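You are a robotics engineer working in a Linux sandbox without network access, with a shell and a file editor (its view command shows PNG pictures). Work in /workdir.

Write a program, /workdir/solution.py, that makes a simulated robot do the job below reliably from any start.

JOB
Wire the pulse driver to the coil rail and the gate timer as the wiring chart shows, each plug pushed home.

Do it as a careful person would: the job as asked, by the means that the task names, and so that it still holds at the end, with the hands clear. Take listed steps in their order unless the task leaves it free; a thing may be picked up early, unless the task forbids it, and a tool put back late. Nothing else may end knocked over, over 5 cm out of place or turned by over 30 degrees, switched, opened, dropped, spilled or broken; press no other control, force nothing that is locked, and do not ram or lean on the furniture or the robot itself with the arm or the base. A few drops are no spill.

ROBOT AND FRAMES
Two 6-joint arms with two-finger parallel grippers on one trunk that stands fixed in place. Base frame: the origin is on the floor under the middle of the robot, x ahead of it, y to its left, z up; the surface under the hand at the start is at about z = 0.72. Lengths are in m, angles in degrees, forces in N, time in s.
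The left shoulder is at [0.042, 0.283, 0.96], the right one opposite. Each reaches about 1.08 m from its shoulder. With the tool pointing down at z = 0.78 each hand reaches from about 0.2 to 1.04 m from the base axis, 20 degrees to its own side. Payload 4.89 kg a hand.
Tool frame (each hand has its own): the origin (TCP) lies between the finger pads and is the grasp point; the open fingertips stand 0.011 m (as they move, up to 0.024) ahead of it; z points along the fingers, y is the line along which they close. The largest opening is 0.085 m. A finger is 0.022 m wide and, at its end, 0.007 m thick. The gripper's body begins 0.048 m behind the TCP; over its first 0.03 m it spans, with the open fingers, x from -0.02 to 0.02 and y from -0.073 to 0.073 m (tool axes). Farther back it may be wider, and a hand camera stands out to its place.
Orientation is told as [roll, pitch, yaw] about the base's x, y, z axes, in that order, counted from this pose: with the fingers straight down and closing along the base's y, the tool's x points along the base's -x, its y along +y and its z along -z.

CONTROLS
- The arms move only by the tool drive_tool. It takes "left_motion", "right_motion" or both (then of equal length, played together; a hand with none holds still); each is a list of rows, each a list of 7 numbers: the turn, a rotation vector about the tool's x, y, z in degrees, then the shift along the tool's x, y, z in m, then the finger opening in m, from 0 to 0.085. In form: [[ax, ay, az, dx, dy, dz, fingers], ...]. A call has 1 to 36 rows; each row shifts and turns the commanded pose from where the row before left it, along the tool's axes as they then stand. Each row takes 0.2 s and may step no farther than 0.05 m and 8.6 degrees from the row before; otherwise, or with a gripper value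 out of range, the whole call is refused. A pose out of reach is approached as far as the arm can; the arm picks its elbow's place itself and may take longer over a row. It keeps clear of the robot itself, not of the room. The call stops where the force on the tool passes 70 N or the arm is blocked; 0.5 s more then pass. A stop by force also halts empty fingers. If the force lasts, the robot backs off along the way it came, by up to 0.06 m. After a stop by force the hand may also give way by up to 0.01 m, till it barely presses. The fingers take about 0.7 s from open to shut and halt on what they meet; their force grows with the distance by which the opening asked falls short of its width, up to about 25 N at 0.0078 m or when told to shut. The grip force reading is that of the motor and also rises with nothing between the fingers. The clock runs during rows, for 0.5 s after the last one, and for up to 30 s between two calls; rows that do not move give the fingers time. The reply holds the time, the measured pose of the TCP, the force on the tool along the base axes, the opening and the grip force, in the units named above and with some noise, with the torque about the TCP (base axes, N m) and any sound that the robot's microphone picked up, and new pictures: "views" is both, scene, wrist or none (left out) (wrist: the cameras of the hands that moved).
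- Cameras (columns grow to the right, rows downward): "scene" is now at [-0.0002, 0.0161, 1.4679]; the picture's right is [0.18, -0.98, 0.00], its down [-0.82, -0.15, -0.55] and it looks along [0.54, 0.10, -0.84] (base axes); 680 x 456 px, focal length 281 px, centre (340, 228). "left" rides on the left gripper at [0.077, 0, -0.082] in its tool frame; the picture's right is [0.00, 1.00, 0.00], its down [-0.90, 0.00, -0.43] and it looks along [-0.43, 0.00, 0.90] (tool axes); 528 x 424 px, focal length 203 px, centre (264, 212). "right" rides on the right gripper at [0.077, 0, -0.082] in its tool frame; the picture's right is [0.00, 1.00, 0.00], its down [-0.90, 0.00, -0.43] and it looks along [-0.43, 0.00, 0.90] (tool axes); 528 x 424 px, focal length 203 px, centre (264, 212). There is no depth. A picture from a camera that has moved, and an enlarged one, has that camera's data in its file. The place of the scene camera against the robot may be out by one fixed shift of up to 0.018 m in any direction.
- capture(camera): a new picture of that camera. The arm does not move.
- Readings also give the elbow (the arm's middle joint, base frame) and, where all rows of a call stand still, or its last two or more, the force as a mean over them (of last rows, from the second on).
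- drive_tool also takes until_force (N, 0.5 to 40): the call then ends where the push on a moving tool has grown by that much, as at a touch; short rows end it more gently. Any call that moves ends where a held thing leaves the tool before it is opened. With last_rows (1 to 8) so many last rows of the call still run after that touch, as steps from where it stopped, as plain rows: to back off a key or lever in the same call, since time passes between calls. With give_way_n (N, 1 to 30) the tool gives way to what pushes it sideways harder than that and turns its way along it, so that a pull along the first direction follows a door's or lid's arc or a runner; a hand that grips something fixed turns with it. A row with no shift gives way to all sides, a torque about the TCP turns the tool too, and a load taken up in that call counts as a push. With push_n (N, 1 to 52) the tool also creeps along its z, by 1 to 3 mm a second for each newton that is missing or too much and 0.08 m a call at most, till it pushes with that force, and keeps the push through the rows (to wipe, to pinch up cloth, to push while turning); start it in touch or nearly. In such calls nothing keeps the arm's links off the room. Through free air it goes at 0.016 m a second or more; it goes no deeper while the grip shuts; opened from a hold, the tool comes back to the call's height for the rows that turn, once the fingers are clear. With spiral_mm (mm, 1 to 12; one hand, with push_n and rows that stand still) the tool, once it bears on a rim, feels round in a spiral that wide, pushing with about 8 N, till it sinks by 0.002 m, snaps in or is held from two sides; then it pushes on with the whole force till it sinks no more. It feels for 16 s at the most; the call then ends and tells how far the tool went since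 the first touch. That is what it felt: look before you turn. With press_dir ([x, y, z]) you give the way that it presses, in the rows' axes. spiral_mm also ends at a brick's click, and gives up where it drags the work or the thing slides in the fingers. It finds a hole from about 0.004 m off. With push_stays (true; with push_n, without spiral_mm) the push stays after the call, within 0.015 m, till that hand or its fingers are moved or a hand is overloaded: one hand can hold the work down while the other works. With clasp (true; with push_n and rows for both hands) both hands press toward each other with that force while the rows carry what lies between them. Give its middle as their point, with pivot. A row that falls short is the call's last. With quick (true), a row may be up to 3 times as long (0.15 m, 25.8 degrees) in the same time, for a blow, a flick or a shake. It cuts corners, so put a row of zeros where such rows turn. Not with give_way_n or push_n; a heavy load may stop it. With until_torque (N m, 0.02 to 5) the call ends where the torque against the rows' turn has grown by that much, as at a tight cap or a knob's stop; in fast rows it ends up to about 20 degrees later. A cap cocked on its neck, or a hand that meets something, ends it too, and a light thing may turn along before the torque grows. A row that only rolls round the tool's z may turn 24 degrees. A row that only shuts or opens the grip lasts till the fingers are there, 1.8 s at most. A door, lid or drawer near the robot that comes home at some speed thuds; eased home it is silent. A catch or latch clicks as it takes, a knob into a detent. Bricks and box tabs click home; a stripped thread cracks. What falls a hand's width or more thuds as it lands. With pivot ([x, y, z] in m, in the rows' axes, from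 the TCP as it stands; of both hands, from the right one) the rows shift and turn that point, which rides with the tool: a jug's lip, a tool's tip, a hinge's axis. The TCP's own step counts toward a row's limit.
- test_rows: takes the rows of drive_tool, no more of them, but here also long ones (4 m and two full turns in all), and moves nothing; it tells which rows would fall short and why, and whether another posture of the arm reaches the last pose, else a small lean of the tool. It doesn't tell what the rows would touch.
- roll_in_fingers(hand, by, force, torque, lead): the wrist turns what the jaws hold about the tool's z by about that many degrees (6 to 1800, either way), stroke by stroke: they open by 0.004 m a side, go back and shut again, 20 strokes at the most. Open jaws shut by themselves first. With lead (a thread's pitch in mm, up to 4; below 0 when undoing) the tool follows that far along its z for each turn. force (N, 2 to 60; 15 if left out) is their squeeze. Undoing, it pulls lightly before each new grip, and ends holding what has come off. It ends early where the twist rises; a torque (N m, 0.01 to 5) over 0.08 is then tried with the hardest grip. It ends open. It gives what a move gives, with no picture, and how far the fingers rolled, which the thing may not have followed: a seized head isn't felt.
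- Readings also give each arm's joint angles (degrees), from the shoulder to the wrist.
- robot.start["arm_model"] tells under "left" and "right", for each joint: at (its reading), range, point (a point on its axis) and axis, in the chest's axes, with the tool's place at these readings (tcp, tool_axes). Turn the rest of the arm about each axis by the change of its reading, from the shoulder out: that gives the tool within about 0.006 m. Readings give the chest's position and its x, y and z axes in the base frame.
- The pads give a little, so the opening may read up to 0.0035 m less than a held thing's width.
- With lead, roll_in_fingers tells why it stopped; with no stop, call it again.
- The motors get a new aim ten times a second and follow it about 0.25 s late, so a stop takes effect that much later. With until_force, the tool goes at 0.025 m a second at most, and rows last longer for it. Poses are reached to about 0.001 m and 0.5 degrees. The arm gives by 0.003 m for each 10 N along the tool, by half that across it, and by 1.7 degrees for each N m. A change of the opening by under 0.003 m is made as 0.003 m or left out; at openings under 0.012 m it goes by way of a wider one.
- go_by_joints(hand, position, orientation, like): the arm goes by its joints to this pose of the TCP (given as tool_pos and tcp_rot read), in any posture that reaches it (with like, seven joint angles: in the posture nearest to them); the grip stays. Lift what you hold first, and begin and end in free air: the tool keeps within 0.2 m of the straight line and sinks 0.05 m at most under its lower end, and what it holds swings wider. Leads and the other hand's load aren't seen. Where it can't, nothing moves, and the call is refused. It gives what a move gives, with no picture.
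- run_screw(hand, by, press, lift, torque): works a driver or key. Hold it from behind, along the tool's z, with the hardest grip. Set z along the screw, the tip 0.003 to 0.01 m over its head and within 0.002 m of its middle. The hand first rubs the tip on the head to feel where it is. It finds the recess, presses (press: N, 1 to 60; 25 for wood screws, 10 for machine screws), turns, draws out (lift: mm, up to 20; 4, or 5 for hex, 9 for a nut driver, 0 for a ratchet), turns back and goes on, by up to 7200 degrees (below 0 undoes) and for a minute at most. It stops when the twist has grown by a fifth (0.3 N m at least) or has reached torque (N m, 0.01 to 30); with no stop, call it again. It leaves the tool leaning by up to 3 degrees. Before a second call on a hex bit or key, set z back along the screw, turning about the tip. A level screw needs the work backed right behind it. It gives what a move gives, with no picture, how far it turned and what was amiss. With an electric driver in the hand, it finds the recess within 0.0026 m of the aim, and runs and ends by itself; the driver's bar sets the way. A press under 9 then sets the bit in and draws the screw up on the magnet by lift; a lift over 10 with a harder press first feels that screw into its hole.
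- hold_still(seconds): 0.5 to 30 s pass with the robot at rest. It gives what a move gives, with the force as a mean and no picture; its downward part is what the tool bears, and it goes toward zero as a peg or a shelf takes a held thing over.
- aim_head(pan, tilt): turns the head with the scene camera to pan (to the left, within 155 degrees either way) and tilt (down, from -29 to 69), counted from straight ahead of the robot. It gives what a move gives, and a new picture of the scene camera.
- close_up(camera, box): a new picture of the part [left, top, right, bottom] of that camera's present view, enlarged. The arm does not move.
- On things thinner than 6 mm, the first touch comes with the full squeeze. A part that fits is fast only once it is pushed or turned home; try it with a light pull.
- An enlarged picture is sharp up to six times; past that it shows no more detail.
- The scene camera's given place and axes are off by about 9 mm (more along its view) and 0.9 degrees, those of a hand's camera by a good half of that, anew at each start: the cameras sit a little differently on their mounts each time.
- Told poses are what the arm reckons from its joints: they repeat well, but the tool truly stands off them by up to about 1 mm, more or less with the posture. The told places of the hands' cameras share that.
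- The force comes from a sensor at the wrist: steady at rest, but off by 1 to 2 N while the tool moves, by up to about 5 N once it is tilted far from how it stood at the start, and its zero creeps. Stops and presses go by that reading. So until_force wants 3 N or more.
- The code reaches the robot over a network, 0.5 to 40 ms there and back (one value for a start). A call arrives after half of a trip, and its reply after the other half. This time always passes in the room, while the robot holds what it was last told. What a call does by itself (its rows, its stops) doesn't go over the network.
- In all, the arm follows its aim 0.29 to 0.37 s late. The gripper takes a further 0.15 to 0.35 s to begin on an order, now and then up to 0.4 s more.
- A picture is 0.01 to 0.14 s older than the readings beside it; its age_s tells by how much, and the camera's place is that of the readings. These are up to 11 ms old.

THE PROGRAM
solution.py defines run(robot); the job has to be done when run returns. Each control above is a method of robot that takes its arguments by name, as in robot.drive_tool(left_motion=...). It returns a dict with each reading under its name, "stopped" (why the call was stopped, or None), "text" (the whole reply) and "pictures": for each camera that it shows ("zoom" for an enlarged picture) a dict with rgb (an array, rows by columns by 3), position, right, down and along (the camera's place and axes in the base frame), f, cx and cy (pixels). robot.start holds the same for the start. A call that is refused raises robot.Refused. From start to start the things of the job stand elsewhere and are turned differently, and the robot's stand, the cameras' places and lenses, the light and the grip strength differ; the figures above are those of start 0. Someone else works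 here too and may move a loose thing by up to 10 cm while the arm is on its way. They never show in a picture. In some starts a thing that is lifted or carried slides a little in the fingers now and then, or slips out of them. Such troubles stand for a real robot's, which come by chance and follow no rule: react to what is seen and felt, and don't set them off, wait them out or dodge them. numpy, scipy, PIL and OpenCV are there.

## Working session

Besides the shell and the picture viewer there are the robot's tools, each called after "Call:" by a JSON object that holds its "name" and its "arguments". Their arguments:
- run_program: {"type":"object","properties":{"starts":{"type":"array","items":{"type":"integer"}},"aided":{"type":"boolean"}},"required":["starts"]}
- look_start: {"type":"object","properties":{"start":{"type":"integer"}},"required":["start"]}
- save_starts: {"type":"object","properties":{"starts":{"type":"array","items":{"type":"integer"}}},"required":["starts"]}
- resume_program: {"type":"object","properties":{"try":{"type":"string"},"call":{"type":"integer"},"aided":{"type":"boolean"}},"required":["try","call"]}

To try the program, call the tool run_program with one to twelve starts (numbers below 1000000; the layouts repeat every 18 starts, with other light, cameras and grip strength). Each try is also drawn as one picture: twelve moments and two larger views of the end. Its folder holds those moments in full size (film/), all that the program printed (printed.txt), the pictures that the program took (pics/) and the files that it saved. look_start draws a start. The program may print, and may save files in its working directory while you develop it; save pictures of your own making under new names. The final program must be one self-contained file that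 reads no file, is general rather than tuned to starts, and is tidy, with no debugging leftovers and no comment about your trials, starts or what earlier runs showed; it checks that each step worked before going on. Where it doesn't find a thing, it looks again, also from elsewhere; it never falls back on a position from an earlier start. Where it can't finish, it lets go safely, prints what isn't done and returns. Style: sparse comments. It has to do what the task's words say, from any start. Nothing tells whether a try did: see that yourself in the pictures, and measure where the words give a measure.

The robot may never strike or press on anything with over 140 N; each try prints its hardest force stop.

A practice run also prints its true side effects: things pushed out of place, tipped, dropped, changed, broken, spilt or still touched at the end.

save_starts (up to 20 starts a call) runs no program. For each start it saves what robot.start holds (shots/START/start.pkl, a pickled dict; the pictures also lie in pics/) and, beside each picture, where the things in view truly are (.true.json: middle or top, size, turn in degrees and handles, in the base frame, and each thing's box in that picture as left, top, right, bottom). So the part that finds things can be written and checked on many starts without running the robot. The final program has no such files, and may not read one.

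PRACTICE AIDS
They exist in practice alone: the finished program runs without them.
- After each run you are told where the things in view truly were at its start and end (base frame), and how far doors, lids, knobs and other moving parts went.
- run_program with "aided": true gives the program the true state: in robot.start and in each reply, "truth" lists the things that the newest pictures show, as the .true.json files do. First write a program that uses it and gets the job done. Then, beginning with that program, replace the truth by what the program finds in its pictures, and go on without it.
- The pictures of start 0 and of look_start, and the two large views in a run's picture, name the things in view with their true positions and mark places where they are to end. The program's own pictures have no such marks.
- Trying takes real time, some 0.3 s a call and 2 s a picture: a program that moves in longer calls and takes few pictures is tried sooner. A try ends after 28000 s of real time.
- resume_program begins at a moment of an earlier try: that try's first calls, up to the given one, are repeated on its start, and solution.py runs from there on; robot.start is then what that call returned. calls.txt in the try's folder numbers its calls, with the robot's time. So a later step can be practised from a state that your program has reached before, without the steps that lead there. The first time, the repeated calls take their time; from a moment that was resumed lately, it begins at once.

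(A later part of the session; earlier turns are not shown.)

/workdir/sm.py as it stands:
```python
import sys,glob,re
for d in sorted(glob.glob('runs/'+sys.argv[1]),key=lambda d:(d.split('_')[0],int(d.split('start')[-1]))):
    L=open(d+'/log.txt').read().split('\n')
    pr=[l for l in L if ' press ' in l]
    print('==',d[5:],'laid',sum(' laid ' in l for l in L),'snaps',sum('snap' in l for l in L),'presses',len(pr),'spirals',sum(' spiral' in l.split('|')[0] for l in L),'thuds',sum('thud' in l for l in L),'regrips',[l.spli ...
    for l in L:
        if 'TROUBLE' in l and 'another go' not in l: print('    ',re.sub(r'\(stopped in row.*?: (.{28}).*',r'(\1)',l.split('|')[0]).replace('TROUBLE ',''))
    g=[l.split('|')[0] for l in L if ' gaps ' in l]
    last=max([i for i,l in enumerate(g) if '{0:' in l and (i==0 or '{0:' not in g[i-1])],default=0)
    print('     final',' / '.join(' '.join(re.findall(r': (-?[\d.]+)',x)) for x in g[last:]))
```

Call:
{"name": "run_program", "arguments": {"starts": [231,252,215,232,235,248,260,282,209,273,221,297]}}

```text
start 231: the program ran to its end; ended at 510 s after 223 calls; force stops 0; side effects: none; picture: runs/023_start231/film.png
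truly, at the start (base frame, m): red lead middle [0.485, 0.041, 0.723]; red plug middle [0.59, 0.057, 0.726], turned -93.0 degrees; red plug middle [0.587, 0.015, 0.726], turned -93.0 degrees; yellow lead middle [0.432, 0.277, 0.723]; yellow plug middle [0.536, 0.3, 0.726], turned -89.0 degrees; yellow plug middle [0.536, 0.258, 0.726], turned -89.0 degrees; blue lead middle [0.39, -0.108, 0.723]; blue plug middle [0.496, -0.113, 0.726], turned -104.0 degrees; blue plug middle [0.486, -0.153, 0.726], turned -104.0 degrees; green lead middle [0.35, -0.245, 0.722]; green plug middle [0.454, -0.213, 0.726], turned -84.0 degrees; green plug middle [0.459, -0.254, 0.726], turned -84.0 degrees; orange lead middle [0.438, 0.161, 0.723]; orange plug middle [0.542, 0.128, 0.726], turned -119.0 degrees; orange plug middle [0.522, 0.092, 0.726], turned -119.0 degrees; black lead middle [0.413, -0.034, 0.723]
truly, at the end (base frame, m): red lead middle [0.525, 0.169, 0.737]; red plug middle [0.621, 0.248, 0.754], turned -90.0 degrees; red plug middle [0.621, 0.088, 0.754], turned -90.0 degrees; yellow lead middle [0.525, 0.133, 0.739]; yellow plug middle [0.621, 0.212, 0.754], turned -90.0 degrees; yellow plug middle [0.621, 0.052, 0.754], turned -90.0 degrees; blue lead middle [0.525, 0.098, 0.737]; blue plug middle [0.621, 0.016, 0.754], turned -90.0 degrees; green lead middle [0.524, -0.113, 0.738]; green plug middle [0.623, -0.036, 0.754], turned -90.0 degrees; green plug middle [0.623, -0.189, 0.754], turned -90.0 degrees; orange lead middle [0.524, -0.15, 0.738]; orange plug middle [0.623, -0.072, 0.754], turned -90.0 degrees; orange plug middle [0.623, -0.225, 0.754], turned -90.0 degrees; black lead middle [0.523, -0.185, 0.74]; black plug middle [0.623, -0.108, 0.754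], turned -90.0 degrees
All twelve plugs are home.

start 252: the program ran to its end; ended at 649 s after 267 calls; force stops 0; side effects: none; picture: runs/023_start252/film.png
truly, at the start (base frame, m): red lead middle [0.47, 0.03, 0.723]; red plug middle [0.574, 0.051, 0.726], turned -90.0 degrees; red plug middle [0.574, 0.009, 0.726], turned -90.0 degrees; yellow lead middle [0.428, 0.255, 0.723]; yellow plug middle [0.529, 0.289, 0.726], turned -83.0 degrees; yellow plug middle [0.534, 0.248, 0.726], turned -83.0 degrees; blue lead middle [0.462, -0.124, 0.723]; blue plug middle [0.569, -0.12, 0.726], turned -99.0 degrees; blue plug middle [0.562, -0.161, 0.726], turned -99.0 degrees; green lead middle [0.48, -0.197, 0.723]; green plug middle [0.587, -0.217, 0.726], turned -112.0 degrees; green plug middle [0.571, -0.255, 0.726], turned -112.0 degrees; orange lead middle [0.477, 0.117, 0.723]; orange plug middle [0.575, 0.162, 0.726], turned -76.0 degrees; orange plug middle [0.585, 0.122, 0.726], turned -76.0 degrees; black lead middle [0.442, -0.032, 0.723]
truly, at the end (base frame, m): red lead middle [0.524, 0.169, 0.74]; red plug middle [0.621, 0.248, 0.753], turned -89.0 degrees; red plug middle [0.621, 0.088, 0.754], turned -90.0 degrees; yellow lead middle [0.525, 0.133, 0.737]; yellow plug middle [0.621, 0.212, 0.754], turned -90.0 degrees; yellow plug middle [0.621, 0.052, 0.754], turned -90.0 degrees; blue lead middle [0.525, 0.097, 0.738]; blue plug middle [0.621, 0.176, 0.754], turned -90.0 degrees; blue plug middle [0.621, 0.016, 0.754], turned -90.0 degrees; green lead middle [0.524, -0.113, 0.737]; green plug middle [0.623, -0.036, 0.754], turned -90.0 degrees; green plug middle [0.623, -0.189, 0.754], turned -90.0 degrees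; orange lead middle [0.525, -0.148, 0.736]; orange plug middle [0.623, -0.072, 0.754], turned -90.0 degrees; orange plug middle [0.623, -0.225, 0.754], turned -90.0 degrees; black lead middle [0.524, -0.186, 0.737]
All twelve plugs are home.

start 215: the program ran to its end; ended at 641 s after 273 calls; force stops 0; side effects: none; picture: runs/023_start215/film.png
truly, at the start (base frame, m): red lead middle [0.404, 0.029, 0.723]; red plug middle [0.51, 0.016, 0.726], turned -108.0 degrees; red plug middle [0.497, -0.023, 0.726], turned -108.0 degrees; yellow lead middle [0.302, 0.151, 0.722]; yellow plug middle [0.399, 0.194, 0.726], turned -77.0 degrees; yellow plug middle [0.408, 0.153, 0.726], turned -78.0 degrees; blue lead middle [0.35, -0.229, 0.725]; blue plug middle [0.454, -0.209, 0.726], turned 104.0 degrees; blue plug middle [0.448, -0.252, 0.727], turned 71.0 degrees; green lead middle [0.355, -0.284, 0.723]; green plug middle [0.464, -0.287, 0.726], turned -103.0 degrees; green plug middle [0.454, -0.328, 0.726], turned -103.0 degrees; orange lead middle [0.388, 0.144, 0.726]; orange plug middle [0.491, 0.122, 0.726], turned -110.0 degrees; orange plug middle [0.477, 0.083, 0.726], turned -110.0 degrees; black lead middle [0.377, -0.108, 0.723]
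truly, at the end (base frame, m): red lead middle [0.474, 0.118, 0.742]; red plug middle [0.571, 0.198, 0.754], turned -90.0 degrees; red plug middle [0.571, 0.038, 0.755], turned -90.0 degrees; yellow lead middle [0.475, 0.083, 0.738]; yellow plug middle [0.571, 0.162, 0.754], turned -89.0 degrees; yellow plug middle [0.571, 0.002, 0.754], turned -90.0 degrees; blue lead middle [0.475, 0.045, 0.739]; blue plug middle [0.571, -0.034, 0.754], turned 90.0 degrees; blue plug middle [0.571, 0.126, 0.754], turned 90.0 degrees; green lead middle [0.474, -0.164, 0.738]; green plug middle [0.573, -0.086, 0.754], turned -90.0 degrees; green plug middle [0.573, -0.239, 0.754], turned -90.0 degrees; orange lead middle [0.475, -0.198, 0.737]; orange plug middle [0.573, -0.122, 0.754], turned -90.0 degrees; orange plug middle [0.573, -0.275, 0.754], turned -90.0 degrees; black lead middle [0.473, -0.235, 0.74]
All twelve plugs are home.

start 232: the program ran to its end; ended at 702 s after 299 calls; force stops 0; side effects: none; picture: runs/023_start232/film.png
truly, at the start (base frame, m): red lead middle [0.401, -0.01, 0.723]; red plug middle [0.502, 0.022, 0.726], turned -84.0 degrees; red plug middle [0.506, -0.02, 0.726], turned -84.0 degrees; yellow lead middle [0.423, 0.23, 0.723]; yellow plug middle [0.529, 0.227, 0.726], turned -103.0 degrees; yellow plug middle [0.52, 0.186, 0.726], turned -103.0 degrees; blue lead middle [0.404, -0.262, 0.724]; blue plug middle [0.494, -0.207, 0.726], turned -70.0 degrees; blue plug middle [0.511, -0.245, 0.726], turned -70.0 degrees; green lead middle [0.37, -0.28, 0.726]; green plug middle [0.475, -0.315, 0.726], turned -118.0 degrees; green plug middle [0.452, -0.347, 0.726], turned -119.0 degrees; orange lead middle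 [0.358, 0.06, 0.723]; orange plug middle [0.46, 0.098, 0.726], turned -81.0 degrees; orange plug middle [0.466, 0.056, 0.726], turned -81.0 degrees; black lead middle [0.408, -0.159, 0.723]
truly, at the end (base frame, m): red lead middle [0.476, 0.119, 0.737]; red plug middle [0.571, 0.198, 0.754], turned -90.0 degrees; red plug middle [0.571, 0.038, 0.754], turned -90.0 degrees; yellow lead middle [0.475, 0.083, 0.737]; yellow plug middle [0.571, 0.162, 0.754], turned -90.0 degrees; yellow plug middle [0.571, 0.002, 0.754], turned -90.0 degrees; blue lead middle [0.484, 0.046, 0.744]; blue plug middle [0.571, 0.126, 0.754], turned 90.0 degrees; blue plug middle [0.571, -0.034, 0.753], turned 91.0 degrees; green lead middle [0.474, -0.159, 0.737]; green plug middle [0.573, -0.086, 0.754], turned -90.0 degrees; green plug middle [0.573, -0.239, 0.754], turned -90.0 degrees; orange lead middle [0.475, -0.2, 0.735]; orange plug middle [0.573, -0.122, 0.754], turned -90.0 degrees; orange plug middle [0.573, -0.275, 0.754], turned -90.0 degrees; black lead middle [0.474, -0.236, 0.737]
All twelve plugs are home.

start 235: the program ran to its end; ended at 720 s after 279 calls; force stops 0; side effects: none; picture: runs/023_start235/film.png
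truly, at the start (base frame, m): red lead middle [0.479, 0.008, 0.723]; red plug middle [0.583, 0.032, 0.726], turned -88.0 degrees; red plug middle [0.584, -0.01, 0.726], turned -88.0 degrees; yellow lead middle [0.477, 0.13, 0.723]; yellow plug middle [0.55, 0.201, 0.726], turned -64.0 degrees; yellow plug middle [0.581, 0.167, 0.726], turned -58.0 degrees; blue lead middle [0.469, -0.188, 0.723]; blue plug middle [0.575, -0.201, 0.726], turned -108.0 degrees; blue plug middle [0.562, -0.241, 0.726], turned -108.0 degrees; green lead middle [0.469, -0.306, 0.723]; green plug middle [0.577, -0.296, 0.726], turned -96.0 degrees; green plug middle [0.573, -0.338, 0.726], turned -96.0 degrees; orange lead middle [0.43, 0.096, 0.725]; orange plug middle [0.539, 0.108, 0.726], turned -92.0 degrees; orange plug middle [0.534, 0.072, 0.726], turned -92.0 degrees; black lead middle [0.429, -0.116, 0.723]
truly, at the end (base frame, m): red lead middle [0.526, 0.119, 0.737]; red plug middle [0.621, 0.198, 0.754], turned -90.0 degrees; red plug middle [0.621, 0.038, 0.754], turned -90.0 degrees; yellow lead middle [0.525, 0.081, 0.738]; yellow plug middle [0.621, 0.162, 0.754], turned -90.0 degrees; yellow plug middle [0.621, 0.002, 0.754], turned -90.0 degrees; blue lead middle [0.525, 0.049, 0.738]; blue plug middle [0.621, 0.126, 0.754], turned -90.0 degrees; blue plug middle [0.621, -0.034, 0.754], turned -90.0 degrees; green lead middle [0.524, -0.163, 0.737]; green plug middle [0.623, -0.086, 0.754], turned -90.0 degrees; green plug middle [0.623, -0.239, 0.754], turned -90.0 degrees; orange lead middle [0.524, -0.2, 0.741]; orange plug middle [0.623, -0.122, 0.754], turned -90.0 degrees; orange plug middle [0.623, -0.275, 0.754], turned -90.0 degrees; black lead middle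 [0.524, -0.236, 0.738]
All twelve plugs are home.

start 248: the program ran to its end; ended at 684 s after 279 calls; force stops 0; side effects: none; picture: runs/023_start248/film.png
truly, at the start (base frame, m): red lead middle [0.32, -0.049, 0.724]; red plug middle [0.423, -0.081, 0.726], turned -114.0 degrees; red plug middle [0.4, -0.115, 0.726], turned -117.0 degrees; yellow lead middle [0.263, 0.11, 0.723]; yellow plug middle [0.367, 0.088, 0.726], turned -113.0 degrees; yellow plug middle [0.35, 0.05, 0.726], turned -113.0 degrees; blue lead middle [0.269, -0.3, 0.723]; blue plug middle [0.375, -0.291, 0.726], turned -97.0 degrees; blue plug middle [0.37, -0.333, 0.726], turned -97.0 degrees; green lead middle [0.269, -0.422, 0.723]; green plug middle [0.365, -0.372, 0.726], turned -74.0 degrees; green plug middle [0.377, -0.413, 0.726], turned -74.0 degrees; orange lead middle [0.291, -0.035, 0.726]; orange plug middle [0.39, 0.005, 0.726], turned -80.0 degrees; orange plug middle [0.401, -0.038, 0.726], turned -82.0 degrees; black lead middle [0.277, -0.168, 0.723]
truly, at the end (base frame, m): red lead middle [0.376, 0.019, 0.737]; red plug middle [0.471, 0.098, 0.754], turned -90.0 degrees; red plug middle [0.471, -0.062, 0.754], turned -90.0 degrees; yellow lead middle [0.375, -0.017, 0.738]; yellow plug middle [0.471, 0.062, 0.754], turned -90.0 degrees; yellow plug middle [0.471, -0.098, 0.754], turned -90.0 degrees; blue lead middle [0.375, -0.049, 0.738]; blue plug middle [0.471, 0.026, 0.754], turned -90.0 degrees; blue plug middle [0.471, -0.133, 0.754], turned -92.0 degrees; green lead middle [0.374, -0.266, 0.739]; green plug middle [0.473, -0.186, 0.754], turned -89.0 degrees; green plug middle [0.473, -0.339, 0.754], turned -90.0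 degrees; orange lead middle [0.376, -0.299, 0.734]; orange plug middle [0.473, -0.222, 0.754], turned -90.0 degrees; orange plug middle [0.473, -0.375, 0.754], turned -90.0 degrees; black lead middle [0.374, -0.335, 0.738]
All twelve plugs are home.

start 260: the program ran to its end; ended at 604 s after 251 calls; force stops 0; side effects: none; picture: runs/023_start260/film.png
truly, at the start (base frame, m): red lead middle [0.366, -0.053, 0.724]; red plug middle [0.472, -0.061, 0.726], turned -104.0 degrees; red plug middle [0.462, -0.101, 0.726], turned -105.0 degrees; yellow lead middle [0.333, 0.197, 0.723]; yellow plug middle [0.44, 0.195, 0.726], turned -103.0 degrees; yellow plug middle [0.431, 0.154, 0.726], turned -103.0 degrees; blue lead middle [0.299, -0.251, 0.723]; blue plug middle [0.405, -0.242, 0.726], turned -96.0 degrees; blue plug middle [0.401, -0.283, 0.726], turned -96.0 degrees; green lead middle [0.32, -0.367, 0.723]; green plug middle [0.421, -0.326, 0.726], turned -79.0 degrees; green plug middle [0.429, -0.367, 0.726], turned -79.0 degrees; orange lead middle [0.337, 0.005, 0.725]; orange plug middle [0.446, 0.033, 0.726], turned -85.0 degrees; orange plug middle [0.44, -0.001, 0.726], turned -80.0 degrees; black lead middle [0.365, -0.186, 0.723]
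truly, at the end (base frame, m): red lead middle [0.426, 0.07, 0.736]; red plug middle [0.521, 0.148, 0.754], turned -89.0 degrees; red plug middle [0.521, -0.012, 0.754], turned -90.0 degrees; yellow lead middle [0.425, 0.033, 0.737]; yellow plug middle [0.521, 0.112, 0.754], turned -90.0 degrees; yellow plug middle [0.521, -0.048, 0.754], turned -90.0 degrees; blue lead middle [0.424, -0.002, 0.739]; blue plug middle [0.521, 0.076, 0.754], turned -90.0 degrees; blue plug middle [0.521, -0.084, 0.754], turned -90.0 degrees; green lead middle [0.424, -0.213, 0.738]; green plug middle [0.523, -0.136, 0.754], turned -90.0 degrees; green plug middle [0.523, -0.289, 0.754], turned -90.0 degrees; orange lead middle [0.425, -0.248, 0.738]; orange plug middle [0.523, -0.172, 0.754], turned -90.0 degrees; orange plug middle [0.523, -0.325, 0.754], turned -90.0 degrees; black lead middle [0.424, -0.285, 0.739]
All twelve plugs are home.

start 282: the program ran to its end; ended at 778 s after 308 calls; force stops 0; side effects: none; picture: runs/023_start282/film.png
truly, at the start (base frame, m): red lead middle [0.39, -0.068, 0.723]; red plug middle [0.495, -0.054, 0.726], turned -94.0 degrees; red plug middle [0.492, -0.096, 0.726], turned -94.0 degrees; yellow lead middle [0.32, 0.128, 0.723]; yellow plug middle [0.426, 0.139, 0.726], turned -96.0 degrees; yellow plug middle [0.421, 0.097, 0.726], turned -96.0 degrees; blue lead middle [0.429, -0.246, 0.725]; blue plug middle [0.533, -0.244, 0.726], turned -99.0 degrees; blue plug middle [0.532, -0.286, 0.726], turned -102.0 degrees; green lead middle [0.39, -0.409, 0.723]; green plug middle [0.476, -0.341, 0.726], turned -63.0 degrees; green plug middle [0.495, -0.379, 0.726], turned -63.0 degrees; orange lead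 middle [0.4, 0.061, 0.723]; orange plug middle [0.503, 0.095, 0.726], turned -85.0 degrees; orange plug middle [0.507, 0.053, 0.726], turned -85.0 degrees; black lead middle [0.363, -0.197, 0.725]
truly, at the end (base frame, m): red lead middle [0.475, 0.068, 0.738]; red plug middle [0.571, 0.148, 0.754], turned -90.0 degrees; red plug middle [0.571, -0.012, 0.754], turned -90.0 degrees; yellow lead middle [0.475, 0.033, 0.737]; yellow plug middle [0.571, 0.112, 0.754], turned -90.0 degrees; yellow plug middle [0.571, -0.048, 0.754], turned -90.0 degrees; blue lead middle [0.475, -0.003, 0.737]; blue plug middle [0.571, 0.076, 0.754], turned -90.0 degrees; blue plug middle [0.571, -0.084, 0.754], turned -90.0 degrees; green lead middle [0.474, -0.214, 0.738]; green plug middle [0.573, -0.136, 0.754], turned -90.0 degrees; green plug middle [0.573, -0.289, 0.754], turned -90.0 degrees; orange lead middle [0.474, -0.251, 0.738]; orange plug middle [0.573, -0.172, 0.754], turned -90.0 degrees; orange plug middle [0.573, -0.325, 0.754], turned -90.0 degrees; black lead middle [0.474, -0.278, 0.746]
All twelve plugs are home.

start 209: the program ran to its end; ended at 801 s after 324 calls; force stops 0; side effects: none; picture: runs/023_start209/film.png
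truly, at the start (base frame, m): red lead middle [0.478, 0.01, 0.723]; red plug middle [0.557, 0.081, 0.726], turned -59.0 degrees; red plug middle [0.578, 0.045, 0.726], turned -60.0 degrees; yellow lead middle [0.47, 0.229, 0.723]; yellow plug middle [0.567, 0.274, 0.726], turned -77.0 degrees; yellow plug middle [0.577, 0.233, 0.726], turned -77.0 degrees; blue lead middle [0.481, -0.188, 0.723]; blue plug middle [0.579, -0.144, 0.726], turned -77.0 degrees; blue plug middle [0.588, -0.185, 0.726], turned -77.0 degrees; green lead middle [0.368, -0.249, 0.723]; green plug middle [0.473, -0.221, 0.726], turned -86.0 degrees; green plug middle [0.475, -0.263, 0.726], turned -86.0 degrees; orange lead middle [0.357, 0.073, 0.722]; orange plug middle [0.464, 0.088, 0.726], turned -93.0 degrees; orange plug middle [0.462, 0.046, 0.726], turned -93.0 degrees; black lead middle [0.447, -0.045, 0.727]
truly, at the end (base frame, m): red lead middle [0.525, 0.168, 0.738]; red plug middle [0.621, 0.248, 0.754], turned -90.0 degrees; red plug middle [0.621, 0.088, 0.754], turned -90.0 degrees; yellow lead middle [0.526, 0.135, 0.736]; yellow plug middle [0.621, 0.212, 0.754], turned -90.0 degrees; yellow plug middle [0.621, 0.052, 0.754], turned -90.0 degrees; blue lead middle [0.525, 0.098, 0.738]; blue plug middle [0.621, 0.176, 0.754], turned -90.0 degrees; blue plug middle [0.621, 0.016, 0.754], turned -90.0 degrees; green lead middle [0.524, -0.114, 0.739]; green plug middle [0.623, -0.036, 0.754], turned -90.0 degrees; green plug middle [0.623, -0.189, 0.754], turned -90.0 degrees; orange lead middle [0.525, -0.15, 0.738]; orange plug middle [0.623, -0.072, 0.754], turned -90.0 degrees; orange plug middle [0.623, -0.225, 0.754], turned -90.0 degrees; black lead middle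 [0.524, -0.186, 0.739]
All twelve plugs are home.

start 273: the program ran to its end; ended at 608 s after 259 calls; force stops 0; side effects: none; picture: runs/023_start273/film.png
truly, at the start (base frame, m): red lead middle [0.464, -0.037, 0.723]; red plug middle [0.567, -0.009, 0.726], turned -86.0 degrees; red plug middle [0.57, -0.051, 0.726], turned -86.0 degrees; yellow lead middle [0.442, 0.193, 0.723]; yellow plug middle [0.548, 0.199, 0.726], turned -98.0 degrees; yellow plug middle [0.542, 0.158, 0.726], turned -98.0 degrees; blue lead middle [0.399, -0.137, 0.723]; blue plug middle [0.503, -0.16, 0.726], turned -114.0 degrees; blue plug middle [0.486, -0.198, 0.726], turned -114.0 degrees; green lead middle [0.399, -0.297, 0.723]; green plug middle [0.508, -0.303, 0.726], turned -104.0 degrees; green plug middle [0.497, -0.343, 0.726], turned -104.0 degrees; orange lead middle [0.435, 0.04, 0.723]; orange plug middle [0.516, 0.113, 0.726], turned -60.0 degrees; orange plug middle [0.537, 0.077, 0.726], turned -60.0 degrees; black lead middle [0.476, -0.182, 0.726]
truly, at the end (base frame, m): red lead middle [0.526, 0.118, 0.736]; red plug middle [0.621, 0.198, 0.753], turned -90.0 degrees; red plug middle [0.621, 0.038, 0.754], turned -90.0 degrees; yellow lead middle [0.525, 0.083, 0.737]; yellow plug middle [0.621, 0.162, 0.754], turned -90.0 degrees; yellow plug middle [0.621, 0.002, 0.754], turned -90.0 degrees; blue lead middle [0.524, 0.048, 0.739]; blue plug middle [0.621, 0.126, 0.754], turned -90.0 degrees; blue plug middle [0.621, -0.034, 0.754], turned -90.0 degrees; green lead middle [0.524, -0.164, 0.738]; green plug middle [0.623, -0.086, 0.754], turned -90.0 degrees; green plug middle [0.623, -0.239, 0.754], turned -90.0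 degrees; orange lead middle [0.525, -0.2, 0.734]; orange plug middle [0.623, -0.122, 0.754], turned -90.0 degrees; orange plug middle [0.623, -0.275, 0.754], turned -90.0 degrees; black lead middle [0.524, -0.237, 0.738]
All twelve plugs are home.

start 221: the program ran to its end; ended at 874 s after 335 calls; force stops 0; side effects: none; picture: runs/023_start221/film.png
truly, at the start (base frame, m): red lead middle [0.425, -0.054, 0.724]; red plug middle [0.532, -0.041, 0.726], turned -90.0 degrees; red plug middle [0.525, -0.075, 0.726], turned -89.0 degrees; yellow lead middle [0.432, 0.136, 0.723]; yellow plug middle [0.538, 0.143, 0.726], turned -98.0 degrees; yellow plug middle [0.533, 0.102, 0.726], turned -98.0 degrees; blue lead middle [0.461, -0.199, 0.725]; blue plug middle [0.555, -0.239, 0.726], turned -125.0 degrees; blue plug middle [0.54, -0.277, 0.726], turned -126.0 degrees; green lead middle [0.408, -0.393, 0.723]; green plug middle [0.496, -0.329, 0.726], turned -65.0 degrees; green plug middle [0.514, -0.367, 0.726], turned -65.0 degrees; orange lead middle [0.389, -0.009, 0.724]; orange plug middle [0.486, 0.045, 0.726], turned -71.0 degrees; orange plug middle [0.493, 0.01, 0.726], turned -69.0 degrees; black lead middle [0.421, -0.127, 0.725]
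truly, at the end (base frame, m): red lead middle [0.527, 0.082, 0.747]; red plug middle [0.621, -0.012, 0.754], turned -93.0 degrees; red plug middle [0.621, 0.148, 0.754], turned 91.0 degrees; yellow lead middle [0.526, 0.031, 0.736]; yellow plug middle [0.621, 0.112, 0.753], turned -90.0 degrees; yellow plug middle [0.621, -0.048, 0.754], turned -90.0 degrees; blue lead middle [0.525, -0.002, 0.738]; blue plug middle [0.621, 0.076, 0.754], turned -90.0 degrees; blue plug middle [0.621, -0.084, 0.754], turned -90.0 degrees; green lead middle [0.525, -0.213, 0.736]; green plug middle [0.623, -0.136, 0.754], turned -90.0 degrees; green plug middle [0.623, -0.289, 0.754], turned -90.0 degrees; orange lead middle [0.526, -0.251, 0.734]; orange plug middle [0.623, -0.172, 0.754], turned -90.0 degrees; orange plug middle [0.623, -0.325, 0.754], turned -90.0 degrees; black lead middle [0.524, -0.286, 0.739]
All twelve plugs are home.

start 297: the program ran to its end; ended at 611 s after 251 calls; force stops 0; side effects: none; picture: runs/023_start297/film.png
truly, at the start (base frame, m): red lead middle [0.434, -0.082, 0.723]; red plug middle [0.54, -0.08, 0.726], turned -100.0 degrees; red plug middle [0.533, -0.122, 0.726], turned -100.0 degrees; yellow lead middle [0.44, 0.114, 0.723]; yellow plug middle [0.54, 0.148, 0.726], turned -83.0 degrees; yellow plug middle [0.546, 0.107, 0.726], turned -83.0 degrees; blue lead middle [0.378, -0.281, 0.723]; blue plug middle [0.482, -0.258, 0.726], turned -89.0 degrees; blue plug middle [0.483, -0.3, 0.726], turned -89.0 degrees; green lead middle [0.457, -0.428, 0.723]; green plug middle [0.556, -0.383, 0.726], turned -77.0 degrees; green plug middle [0.566, -0.424, 0.726], turned -77.0 degrees; orange lead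 middle [0.397, 0.001, 0.723]; orange plug middle [0.506, 0.003, 0.726], turned -101.0 degrees; orange plug middle [0.498, -0.038, 0.726], turned -100.0 degrees; black lead middle [0.479, -0.205, 0.723]
truly, at the end (base frame, m): red lead middle [0.526, 0.019, 0.736]; red plug middle [0.621, 0.098, 0.754], turned -90.0 degrees; red plug middle [0.621, -0.062, 0.754], turned -90.0 degrees; yellow lead middle [0.525, -0.017, 0.737]; yellow plug middle [0.621, 0.062, 0.754], turned -90.0 degrees; yellow plug middle [0.621, -0.098, 0.754], turned -90.0 degrees; blue lead middle [0.524, -0.052, 0.739]; blue plug middle [0.621, 0.026, 0.754], turned -90.0 degrees; blue plug middle [0.621, -0.134, 0.754], turned -90.0 degrees; green lead middle [0.524, -0.263, 0.737]; green plug middle [0.623, -0.186, 0.754], turned -90.0 degrees; green plug middle [0.623, -0.339, 0.754], turned -90.0 degrees; orange lead middle [0.525, -0.299, 0.737]; orange plug middle [0.623, -0.222, 0.754], turned -90.0 degrees; orange plug middle [0.623, -0.375, 0.754], turned -90.0 degrees; black lead middle [0.524, -0.336, 0.738]
All twelve plugs are home.
```

```bash
cd /workdir && python3 sm.py '018_*'
```

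```text
(no output)
```

```bash
cd /workdir; ls; cat build.sh; wc -l src/*; python3 sm.py '023_*' | head -120
```

```text
__pycache__
base.py
build.sh
cal006.pkl
dev.py
ds.pkl
ds.py
exp
hue.pkl
ih.pkl
ih.py
lg.py
mont.py
ov.py
pic.py
pics
runs
shots
sm.py
solution.py
src
src_v1
src_v2
src_v3
src_v4
src_v6
src_v7
start0
t_blk.py
t_blk2.py
t_box.py
t_cal.py
t_ch.py
t_ch2.py
t_ch3.py
t_col.py
t_dep.py
t_fc.py
t_gap.py
t_gap2.py
t_gap3.py
t_hue.py
t_hue2.py
t_hue3.py
t_hue4.py
t_ih0.py
t_ih1.py
t_ih2.py
t_ih3.py
t_light.py
t_ov.py
t_plan.py
t_plug.py
t_rb.py
t_rb2.py
t_rough.py
t_v.py
t_x.py
t_z.py
v
v.pkl
vw.py
#!/bin/bash
cd /workdir
cat src/a_core.py src/b_boxes.py src/c_sockets.py src/d_leads.py src/d2_held.py src/e_bench.py src/f_job.py > solution.py
python3 -m py_compile solution.py && wc -l solution.py
  304 src/a_core.py
   40 src/b_boxes.py
  104 src/c_sockets.py
   41 src/d2_held.py
  295 src/d_leads.py
  273 src/e_bench.py
  614 src/f_job.py
   26 src/x_gather.py
 1697 total
== 023_start209 laid 6 snaps 12 presses 13 spirals 1 thuds 0 regrips [] again 0
      249.0 something is in the way of the yellow plug 
      268.1 something is in the way of the yellow plug 
     final 0.4 0.5 0.4 / 0.4 0.6 0.5 / 0.9 1.0 0.9 / 0.8 0.7 0.6
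== 023_start215 laid 4 snaps 12 presses 12 spirals 0 thuds 0 regrips [] again 1
     final 0.3 0.4 0.3 / 0.3 0.1 0.1 / 0.1 0.2 0.0 / 0.3 0.3 0.1
== 023_start221 laid 8 snaps 12 presses 12 spirals 0 thuds 1 regrips [] again 2
     final 0.2 0.4 0.2 / 0.3 0.3 0.1 / 0.6 0.6 0.6 / 0.6 0.6 0.5
== 023_start231 laid 2 snaps 12 presses 12 spirals 0 thuds 0 regrips [] again 0
     final 0.0 0.1 0.1 / 0.2 0.4 0.3 / 0.9 0.9 0.8 / 0.7 0.7 0.6
== 023_start232 laid 5 snaps 12 presses 12 spirals 0 thuds 0 regrips [] again 1
      442.4 something is in the way of the black plug 
     final 0.1 0.1 0.0 / 0.2 0.3 0.3 / 0.3 0.3 0.1 / 0.5 0.6 0.4
== 023_start235 laid 6 snaps 12 presses 12 spirals 0 thuds 0 regrips [] again 0
     final -0.4 -0.4 -0.5 / -0.0 -0.0 -0.1 / 0.2 0.3 0.0 / 0.7 0.7 0.7
== 023_start248 laid 6 snaps 12 presses 12 spirals 0 thuds 0 regrips [] again 0
     final 0.1 0.1 0.1 / 1.0 1.0 1.1 / -0.1 -0.1 -0.1 / 0.9 0.9 0.9
== 023_start252 laid 5 snaps 12 presses 12 spirals 0 thuds 0 regrips [] again 0
     final -0.3 -0.3 -0.3 / 0.6 0.7 0.7 / 1.3 1.3 1.4 / 0.5 0.5 0.5
== 023_start260 laid 4 snaps 12 presses 12 spirals 0 thuds 0 regrips [] again 0
     final -0.4 -0.3 -0.3 / 0.5 0.6 0.5 / 0.6 0.6 0.6 / 0.2 0.2 0.2
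== 023_start273 laid 4 snaps 12 presses 12 spirals 0 thuds 0 regrips [] again 2
     final 0.7 0.7 0.5 / -0.2 -0.1 -0.2 / -0.8 -0.7 -0.8 / 0.1 0.1 0.0
== 023_start282 laid 7 snaps 12 presses 12 spirals 0 thuds 0 regrips [] again 1
     final 0.6 0.7 0.6 / 0.6 0.7 0.7 / 0.4 0.5 0.4 / 0.2 0.2 0.1
== 023_start297 laid 4 snaps 12 presses 12 spirals 0 thuds 0 regrips [] again 0
     final -0.4 -0.4 -0.4 / 0.1 0.1 0.1 / 0.0 0.1 -0.0 / 0.5 0.5 0.4
```

```bash
cd /workdir; cat src/a_core* src/b_boxes*
```

```text
"""Wires the pulse driver to the coil rail and the gate timer as the wiring chart shows."""
import itertools

import cv2
import numpy as np
from scipy import ndimage
from scipy.optimize import least_squares
from scipy.spatial import cKDTree
from scipy.spatial.transform import Rotation
from scipy.stats import siegelslopes

HANDS = ('left', 'right')
UP = np.array([0.0, 0.0, 1.0])
FINGERS_DOWN = np.diag([-1.0, 1.0, -1.0])
CAMERA_AT = np.array([0.077, 0.0, -0.082])
CAMERA_AXIS = np.array([-0.43, 0.0, 0.903])
ARM_BASE = {'left': np.array([0.06, 0.42]), 'right': np.array([0.06, -0.42])}
SIDE = {'left': 1, 'right': -1}
ARM_LENGTH = 0.77
OPEN = 0.085
GAP = 0.024
FINGER_REACH = 0.023
WIDEST_TURN = np.radians(105)

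TABLE = 0.72
SOCKET_Z = TABLE + 0.0337
PLUG_Z = TABLE + 0.006
BOX_Z = TABLE + 0.055
CARRY = TABLE + 0.1
HOVER = TABLE + 0.15
HIGH = TABLE + 0.19
HANGING = TABLE + 0.45
NUT_ACROSS = 0.0132
PLUG_HALF = 0.014
PLUG_TAIL = 0.026
GRIPPED_AT = np.array([-0.005, 0.0, 0.018])
CORD = 0.33
LINK = 0.006
SPLAY = 0.9
# A hanging lead settles in one of these shapes (along its chord, backward) when it is laid out.
LAID_SHAPES = np.array([
    [(-19, -15), (75, 62), (125, 113), (150, 120), (175, 80), (200, 45), (240, 18), (300, -8)],
    [(-19, -15), (70, 52), (120, 95), (150, 100), (175, 75), (195, 20), (225, -35), (265, -90)]]) / 1000
HUES = {'red': 2, 'orange': 25, 'yellow': 50, 'green': 140, 'blue': 219}
COLOURS = (*HUES, 'black')
NAMES = [f'{group} {n}' for group in ('COIL', 'OUT', 'IN', 'GATE') for n in (1, 2, 3)]
# How far the coil rail, the driver and the timer stand to the left of the timer.
BOX_SIDES = (0.438, 0.216, 0.0)
# Per socket: its box, and how far it sits to the left of that box's middle.
SOCKET_BOX = np.array([0] * 3 + [1] * 6 + [2] * 3)
SOCKET_SIDE = np.array([36, 0, -36, 98, 62, 26, -26, -62, -98, 36, 0, -36]) / 1000
SOCKET_VIEWS = ((0, -20, 0.25), (32, -12, 0.24), (-32, -22, 0.23), (16, -26, 0.22), (-16, -12, 0.25))


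class Trouble(Exception):
    """A step that did not work."""


def unit(v):
    return v / (np.linalg.norm(v, axis=-1, keepdims=True) + 1e-12)


def heading(yaw):
    return np.array([np.cos(yaw), np.sin(yaw), 0.0])


def beside(yaw):
    return np.array([-np.sin(yaw), np.cos(yaw), 0.0])


def yaw_of(way):
    return np.arctan2(way[1], way[0])


def level(place, z):
    return np.append(place[:2], z)


def wrap(angle):
    return (angle + np.pi) % (2 * np.pi) - np.pi


def attitude(yaw, pitch=0.0, roll=0.0):
    return Rotation.from_euler('xyz', [roll, pitch, yaw]).as_matrix() @ FINGERS_DOWN


def turned(rotvec):
    return Rotation.from_rotvec(rotvec).as_matrix()


def turn_between(a, b):
    return Rotation.from_matrix(a.T @ b).as_rotvec()


def tips_at(place, height):
    """The TCP's place that puts the fingertips so high above the table."""
    return level(place, TABLE + FINGER_REACH + height)


def reach_left(hand, places):
    """How far places lie within a hand's reach and clear of both shoulders; below 0 where they do not."""
    wrist = np.sqrt(np.maximum(ARM_LENGTH ** 2 - (places[..., 2] - TABLE) ** 2, 0))
    stretch = np.linalg.norm(places[..., :2] - ARM_BASE[hand], axis=-1)
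    apart = np.linalg.norm(places[..., :2] - [0.14, -0.33 * SIDE[hand]], axis=-1)
    folded = np.interp(places[..., 2] - TABLE, (0.025, 0.08, 0.18), (0.295, 0.28, 0.235))
    return np.min([np.hypot(wrist + 0.1, 0.133) - stretch, stretch - folded, apart - 0.27, places[..., 0] - 0.24], axis=0)


def within_reach(hand, place):
    """The nearest place on the way to the hand's own side that it reaches."""
    way = place + np.outer(np.linspace(0, 1, 60), [0.45, 0.25 * SIDE[hand], place[2]] - place)
    return way[np.argmax(reach_left(hand, way) > 0)]


def resampled(points, step):
    way = np.concatenate([[0], np.cumsum(np.linalg.norm(np.diff(points, axis=0), axis=1))])
    return np.stack([np.interp(np.arange(0, way[-1], step), way, p) for p in points.T], -1)


def sample(image, px, border=cv2.BORDER_REPLICATE):
    px = np.asarray(px, np.float32) - 0.5
    flat = px.reshape(-1, px.shape[-2], 2) if px.ndim > 1 else px.reshape(1, 1, 2)
    out = cv2.remap(image, flat[..., 0], flat[..., 1], cv2.INTER_LINEAR, borderMode=border)
    return out.reshape(px.shape[:-1] + image.shape[2:])


def blur(image, sigma):
    return cv2.GaussianBlur(image, (0, 0), sigma)


class View:
    """A picture and its camera; mount is the camera's shift and turn against its told place."""

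    def __init__(self, picture, mount=np.zeros(6)):
        self.picture = picture
        self.rgb = np.asarray(picture['rgb'], np.float32)
        self.f = picture['f']
        self.centre = np.array([picture['cx'], picture['cy']])
        self.size = np.array(self.rgb.shape[1::-1])
        self.told_at = np.array(picture['position'], float)
        axes = np.column_stack([picture[k] for k in ('right', 'down', 'along')])
        self.told_axes = Rotation.from_matrix(axes).as_matrix()
        self.set_mount(mount)

    def set_mount(self, mount):
        self.at = self.told_at + self.told_axes @ mount[:3]
        self.axes = self.told_axes @ turned(mount[3:])

    def project(self, points):
        local = (np.asarray(points) - self.at) @ self.axes
        return self.centre + self.f * local[..., :2] / np.maximum(local[..., 2:], 1e-3)

    def ray(self, px):
        flat = (np.asarray(px) - self.centre) / self.f
        return unit(np.concatenate([flat, np.ones(flat.shape[:-1] + (1,))], -1) @ self.axes.T)

    def on_plane(self, px, point, normal=UP):
        ray = self.ray(px)
        return self.at + ray * ((point - self.at) @ normal / (ray @ normal))[..., None]

    def holds(self, px, margin=1):
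        return np.all((px > margin) & (px < self.size - margin), axis=-1)


class Sheet:
    """A regular grid on a plane: columns run along right, rows along down."""

    def __init__(self, middle, right, down, width, height, step):
        self.right, self.down, self.step = right, down, step
        self.shape = (int(round(height / step)), int(round(width / step)))
        self.origin = middle - step * (right * (self.shape[1] - 1) + down * (self.shape[0] - 1)) / 2

    def point(self, col, row):
        col, row = np.asarray(col, float)[..., None], np.asarray(row, float)[..., None]
        return self.origin + self.step * (col * self.right + row * self.down)

    def cell(self, points):
        d = (np.asarray(points) - self.origin) / self.step
        return np.stack([d @ self.right, d @ self.down], -1)

    def points(self):
        return self.point(*np.meshgrid(np.arange(self.shape[1]), np.arange(self.shape[0])))

    def draw(self, view):
        px = view.project(self.points())
        return sample(view.rgb, px), view.holds(px)


class Arms:
    """Moves the hands along waypoints and keeps track of their commanded poses."""

    def __init__(self, robot):
        self.robot = robot
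        self.reading = robot.start
        self.aim = {h: self.pose(h) for h in HANDS}
        self.grip = {h: min(self.width(h), OPEN) for h in HANDS}
        self.mount = {h: np.zeros(6) for h in HANDS}
        self.snapped = False

    def pose(self, hand):
        roll, pitch, yaw = np.radians(self.reading[hand + '_tcp_rot'])
        return np.array(self.reading[hand + '_tool_pos']), attitude(yaw, pitch, roll)

    def width(self, hand):
        return self.reading[hand + '_width']

    def rows(self, paths, step):
        """Rows that bring the hands to each of their waypoints at the same time."""
        poses, rows = dict(self.aim), {h: [] for h in paths}
        for waypoints in zip(*paths.values()):
            moves = [(turn_between(poses[h][1], axes), at - poses[h][0]) for h, (at, axes, _) in zip(paths, waypoints)]
            n = int(np.ceil(max(max(np.linalg.norm(shift) / step, np.linalg.norm(turn) / np.radians(8.4), 1)
                                for turn, shift in moves)))
            for h, (turn, shift), (target, target_axes, grip) in zip(paths, moves, waypoints):
                axes = poses[h][1]
                self.grip[h] = self.grip[h] if grip is None else grip
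                for _ in range(n):
                    rows[h].append([float(v) for v in (*np.degrees(turn / n), *(axes.T @ shift / n), self.grip[h])])
                    axes = axes @ turned(turn / n)
                poses[h] = target, target_axes
        return rows

    def drive(self, **arguments):
        self.reading = self.robot.drive_tool(**arguments)
        self.snapped |= 'snap' in self.reading['text']

    def move(self, paths, step=0.048, settle=0, loaded=False, **options):
        """paths: for each hand equally many waypoints (place, axes, opening or None)."""
        rows = {h: r + [[0.0] * 6 + [float(self.grip[h])]] * settle for h, r in self.rows(paths, step).items()}
        count = max(map(len, rows.values()))
        for first in range(0, count, 36):
            self.drive(**{h + '_motion': r[first:first + 36] for h, r in rows.items()}, **options)
            if self.reading['stopped']:
                break
        for h, path in paths.items():
            at, axes = self.pose(h)
            target, target_axes, _ = path[-1]
            if self.reading['stopped'] or (not loaded and np.linalg.norm(at - target) > 0.004):
                self.aim[h] = at, axes
            elif loaded:
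                self.aim[h] = target, target_axes
            else:
                trust = np.clip(np.abs(at - target) / 0.0018, 0.3, 0.9)
                self.aim[h] = (target + trust * (at - target),
                               target_axes @ turned(0.3 * turn_between(target_axes, axes)))
        return self.reading

    def travel(self, paths, **options):
        """A move through free air that has to arrive."""
        reading = self.move(paths, **options)
        for h, path in paths.items():
            if reading['stopped'] or np.linalg.norm(self.pose(h)[0] - path[-1][0]) > 0.006:
                raise Trouble(f"the {h} hand did not arrive ({reading['stopped']})")
        return reading

    def camera(self, hand):
        """The hand's camera where it is now, without a new picture."""
        at, axes = self.pose(hand)
        along = axes @ unit(CAMERA_AXIS)
        picture = dict(self.robot.start['pictures'][hand], position=at + axes @ CAMERA_AT,
                       right=axes[:, 1], down=np.cross(along, axes[:, 1]), along=along)
        return View(picture, self.mount[hand])

    def look(self, hand, points=None, most=6.0):
        """A new picture, enlarged so that it just holds the given points."""
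        if points is not None:
            camera = self.camera(hand)
            px = camera.project(points).reshape(-1, 2)
            low, high = np.maximum(px.min(0), 0), np.minimum(px.max(0), camera.size)
            half = camera.size / 2 * max(((high - low) / camera.size).max(), 1 / most)
            if half[0] < 0.45 * camera.size[0]:
                middle = np.clip((low + high) / 2, half, camera.size - half)
                box = [int(round(v)) for v in (*(middle - half), *(middle + half))]
                return View(self.robot.close_up(camera=hand, box=box)['pictures']['zoom'], self.mount[hand])
        return View(self.robot.capture(camera=hand)['pictures'][hand], self.mount[hand])


def gazing(target, distance, yaw, pitch, roll=0.0):
    """The tool's pose that puts the target in the middle of the hand's picture."""
    axes = attitude(yaw, pitch, roll)
    return target - axes @ (distance * unit(CAMERA_AXIS) + CAMERA_AT), axes


def balanced(rgb, grey):
    return rgb * (np.mean(grey) / np.maximum(grey, 1))


def hue_and_chroma(rgb):
    hsv = cv2.cvtColor(np.asarray(rgb, np.float32).reshape(-1, 1, 3), cv2.COLOR_RGB2HSV).reshape(np.shape(rgb))
    return hsv[..., 0], hsv[..., 1], hsv[..., 2]


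def true_hue(rgb, grey):
    """The hue without the camera's colour cast; in glare the red that is cut off is made up for."""
    glare = np.clip((rgb[..., :1] - 200) / 55, 0, 1) ** 2
    return hue_and_chroma((1 - glare) * balanced(rgb, grey) + glare * (rgb + [32, 0, 0]))[0]


def hue_gap(hue, other):
    return np.abs((hue - other + 180) % 360 - 180)


def nearest_colour(hue):
    return min(HUES, key=lambda colour: hue_gap(hue, HUES[colour]))


def patch(along, across):
    """Points in a thing's own axes (given in mm), on both sides of its axis."""
    return np.array([(a, s * b) for a in along for b in across for s in (1, -1)]) / 1000


def placed(local, place, yaw):
    return place + local[..., :1] * heading(yaw) + local[..., 1:] * beside(yaw)


def painted(rgb, grey, colour):
    """The wide areas that have about this hue."""
    hue, chroma, value = hue_and_chroma(balanced(rgb, grey))
    mask = ((hue_gap(hue, colour) < 28) & (chroma > 0.2) & (value > 25)).astype(np.uint8)
    return cv2.morphologyEx(cv2.morphologyEx(mask, cv2.MORPH_OPEN, np.ones((3, 3))), cv2.MORPH_CLOSE, np.ones((13, 13)))


def rough_boxes(view):
    """The three boxes (x, y, z, yaw of each front) from the purple timer and the blue driver beside it, or None."""
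    sheet = Sheet(np.array([0.65, 0.0, BOX_Z]), -beside(0), -heading(0), 1.6, 0.9, 0.003)
    rgb, seen = sheet.draw(view)
    rgb = blur(rgb, 1) * seen[..., None]
    _, chroma, value = hue_and_chroma(rgb)
    plain = (chroma < 0.35) & (value > 70) & (value < 235)
    if plain.sum() < 200:
        return None
    blobs = cv2.connectedComponentsWithStats(painted(rgb, np.median(rgb[plain], axis=0), 290))[2][1:]
    yaws, top = np.radians(np.arange(-45, 45.5, 0.5)), patch(np.arange(-45, 46, 5), np.arange(5, 116, 10))
    for col, row, width, height, size in blobs[np.argsort(-blobs[:, 4])]:
        timer = sheet.point(col + (width - 1) / 2, row + (height - 1) / 2)
        table = plain & (np.linalg.norm(sheet.points() - timer - [-0.1, 0.1, 0], axis=-1) < 0.15)
        if 0.004 < size * sheet.step ** 2 < 0.03 and table.any():
            blue = painted(rgb, np.median(rgb[table], axis=0), 212).astype(np.float32)
            tops = np.stack([placed(top + [-0.006, BOX_SIDES[1]], timer, yaw) for yaw in yaws])
            shares = sample(blue, sheet.cell(tops) + 0.5, cv2.BORDER_CONSTANT).mean(1)
            if shares.max() > 0.2:
                yaw = np.average(yaws, weights=np.maximum(shares - 0.85 * shares.max(), 0))
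                return np.array([[*placed(np.array([-0.04, side]), timer, yaw)[:2], SOCKET_Z, yaw] for side in BOX_SIDES])
    return None
```

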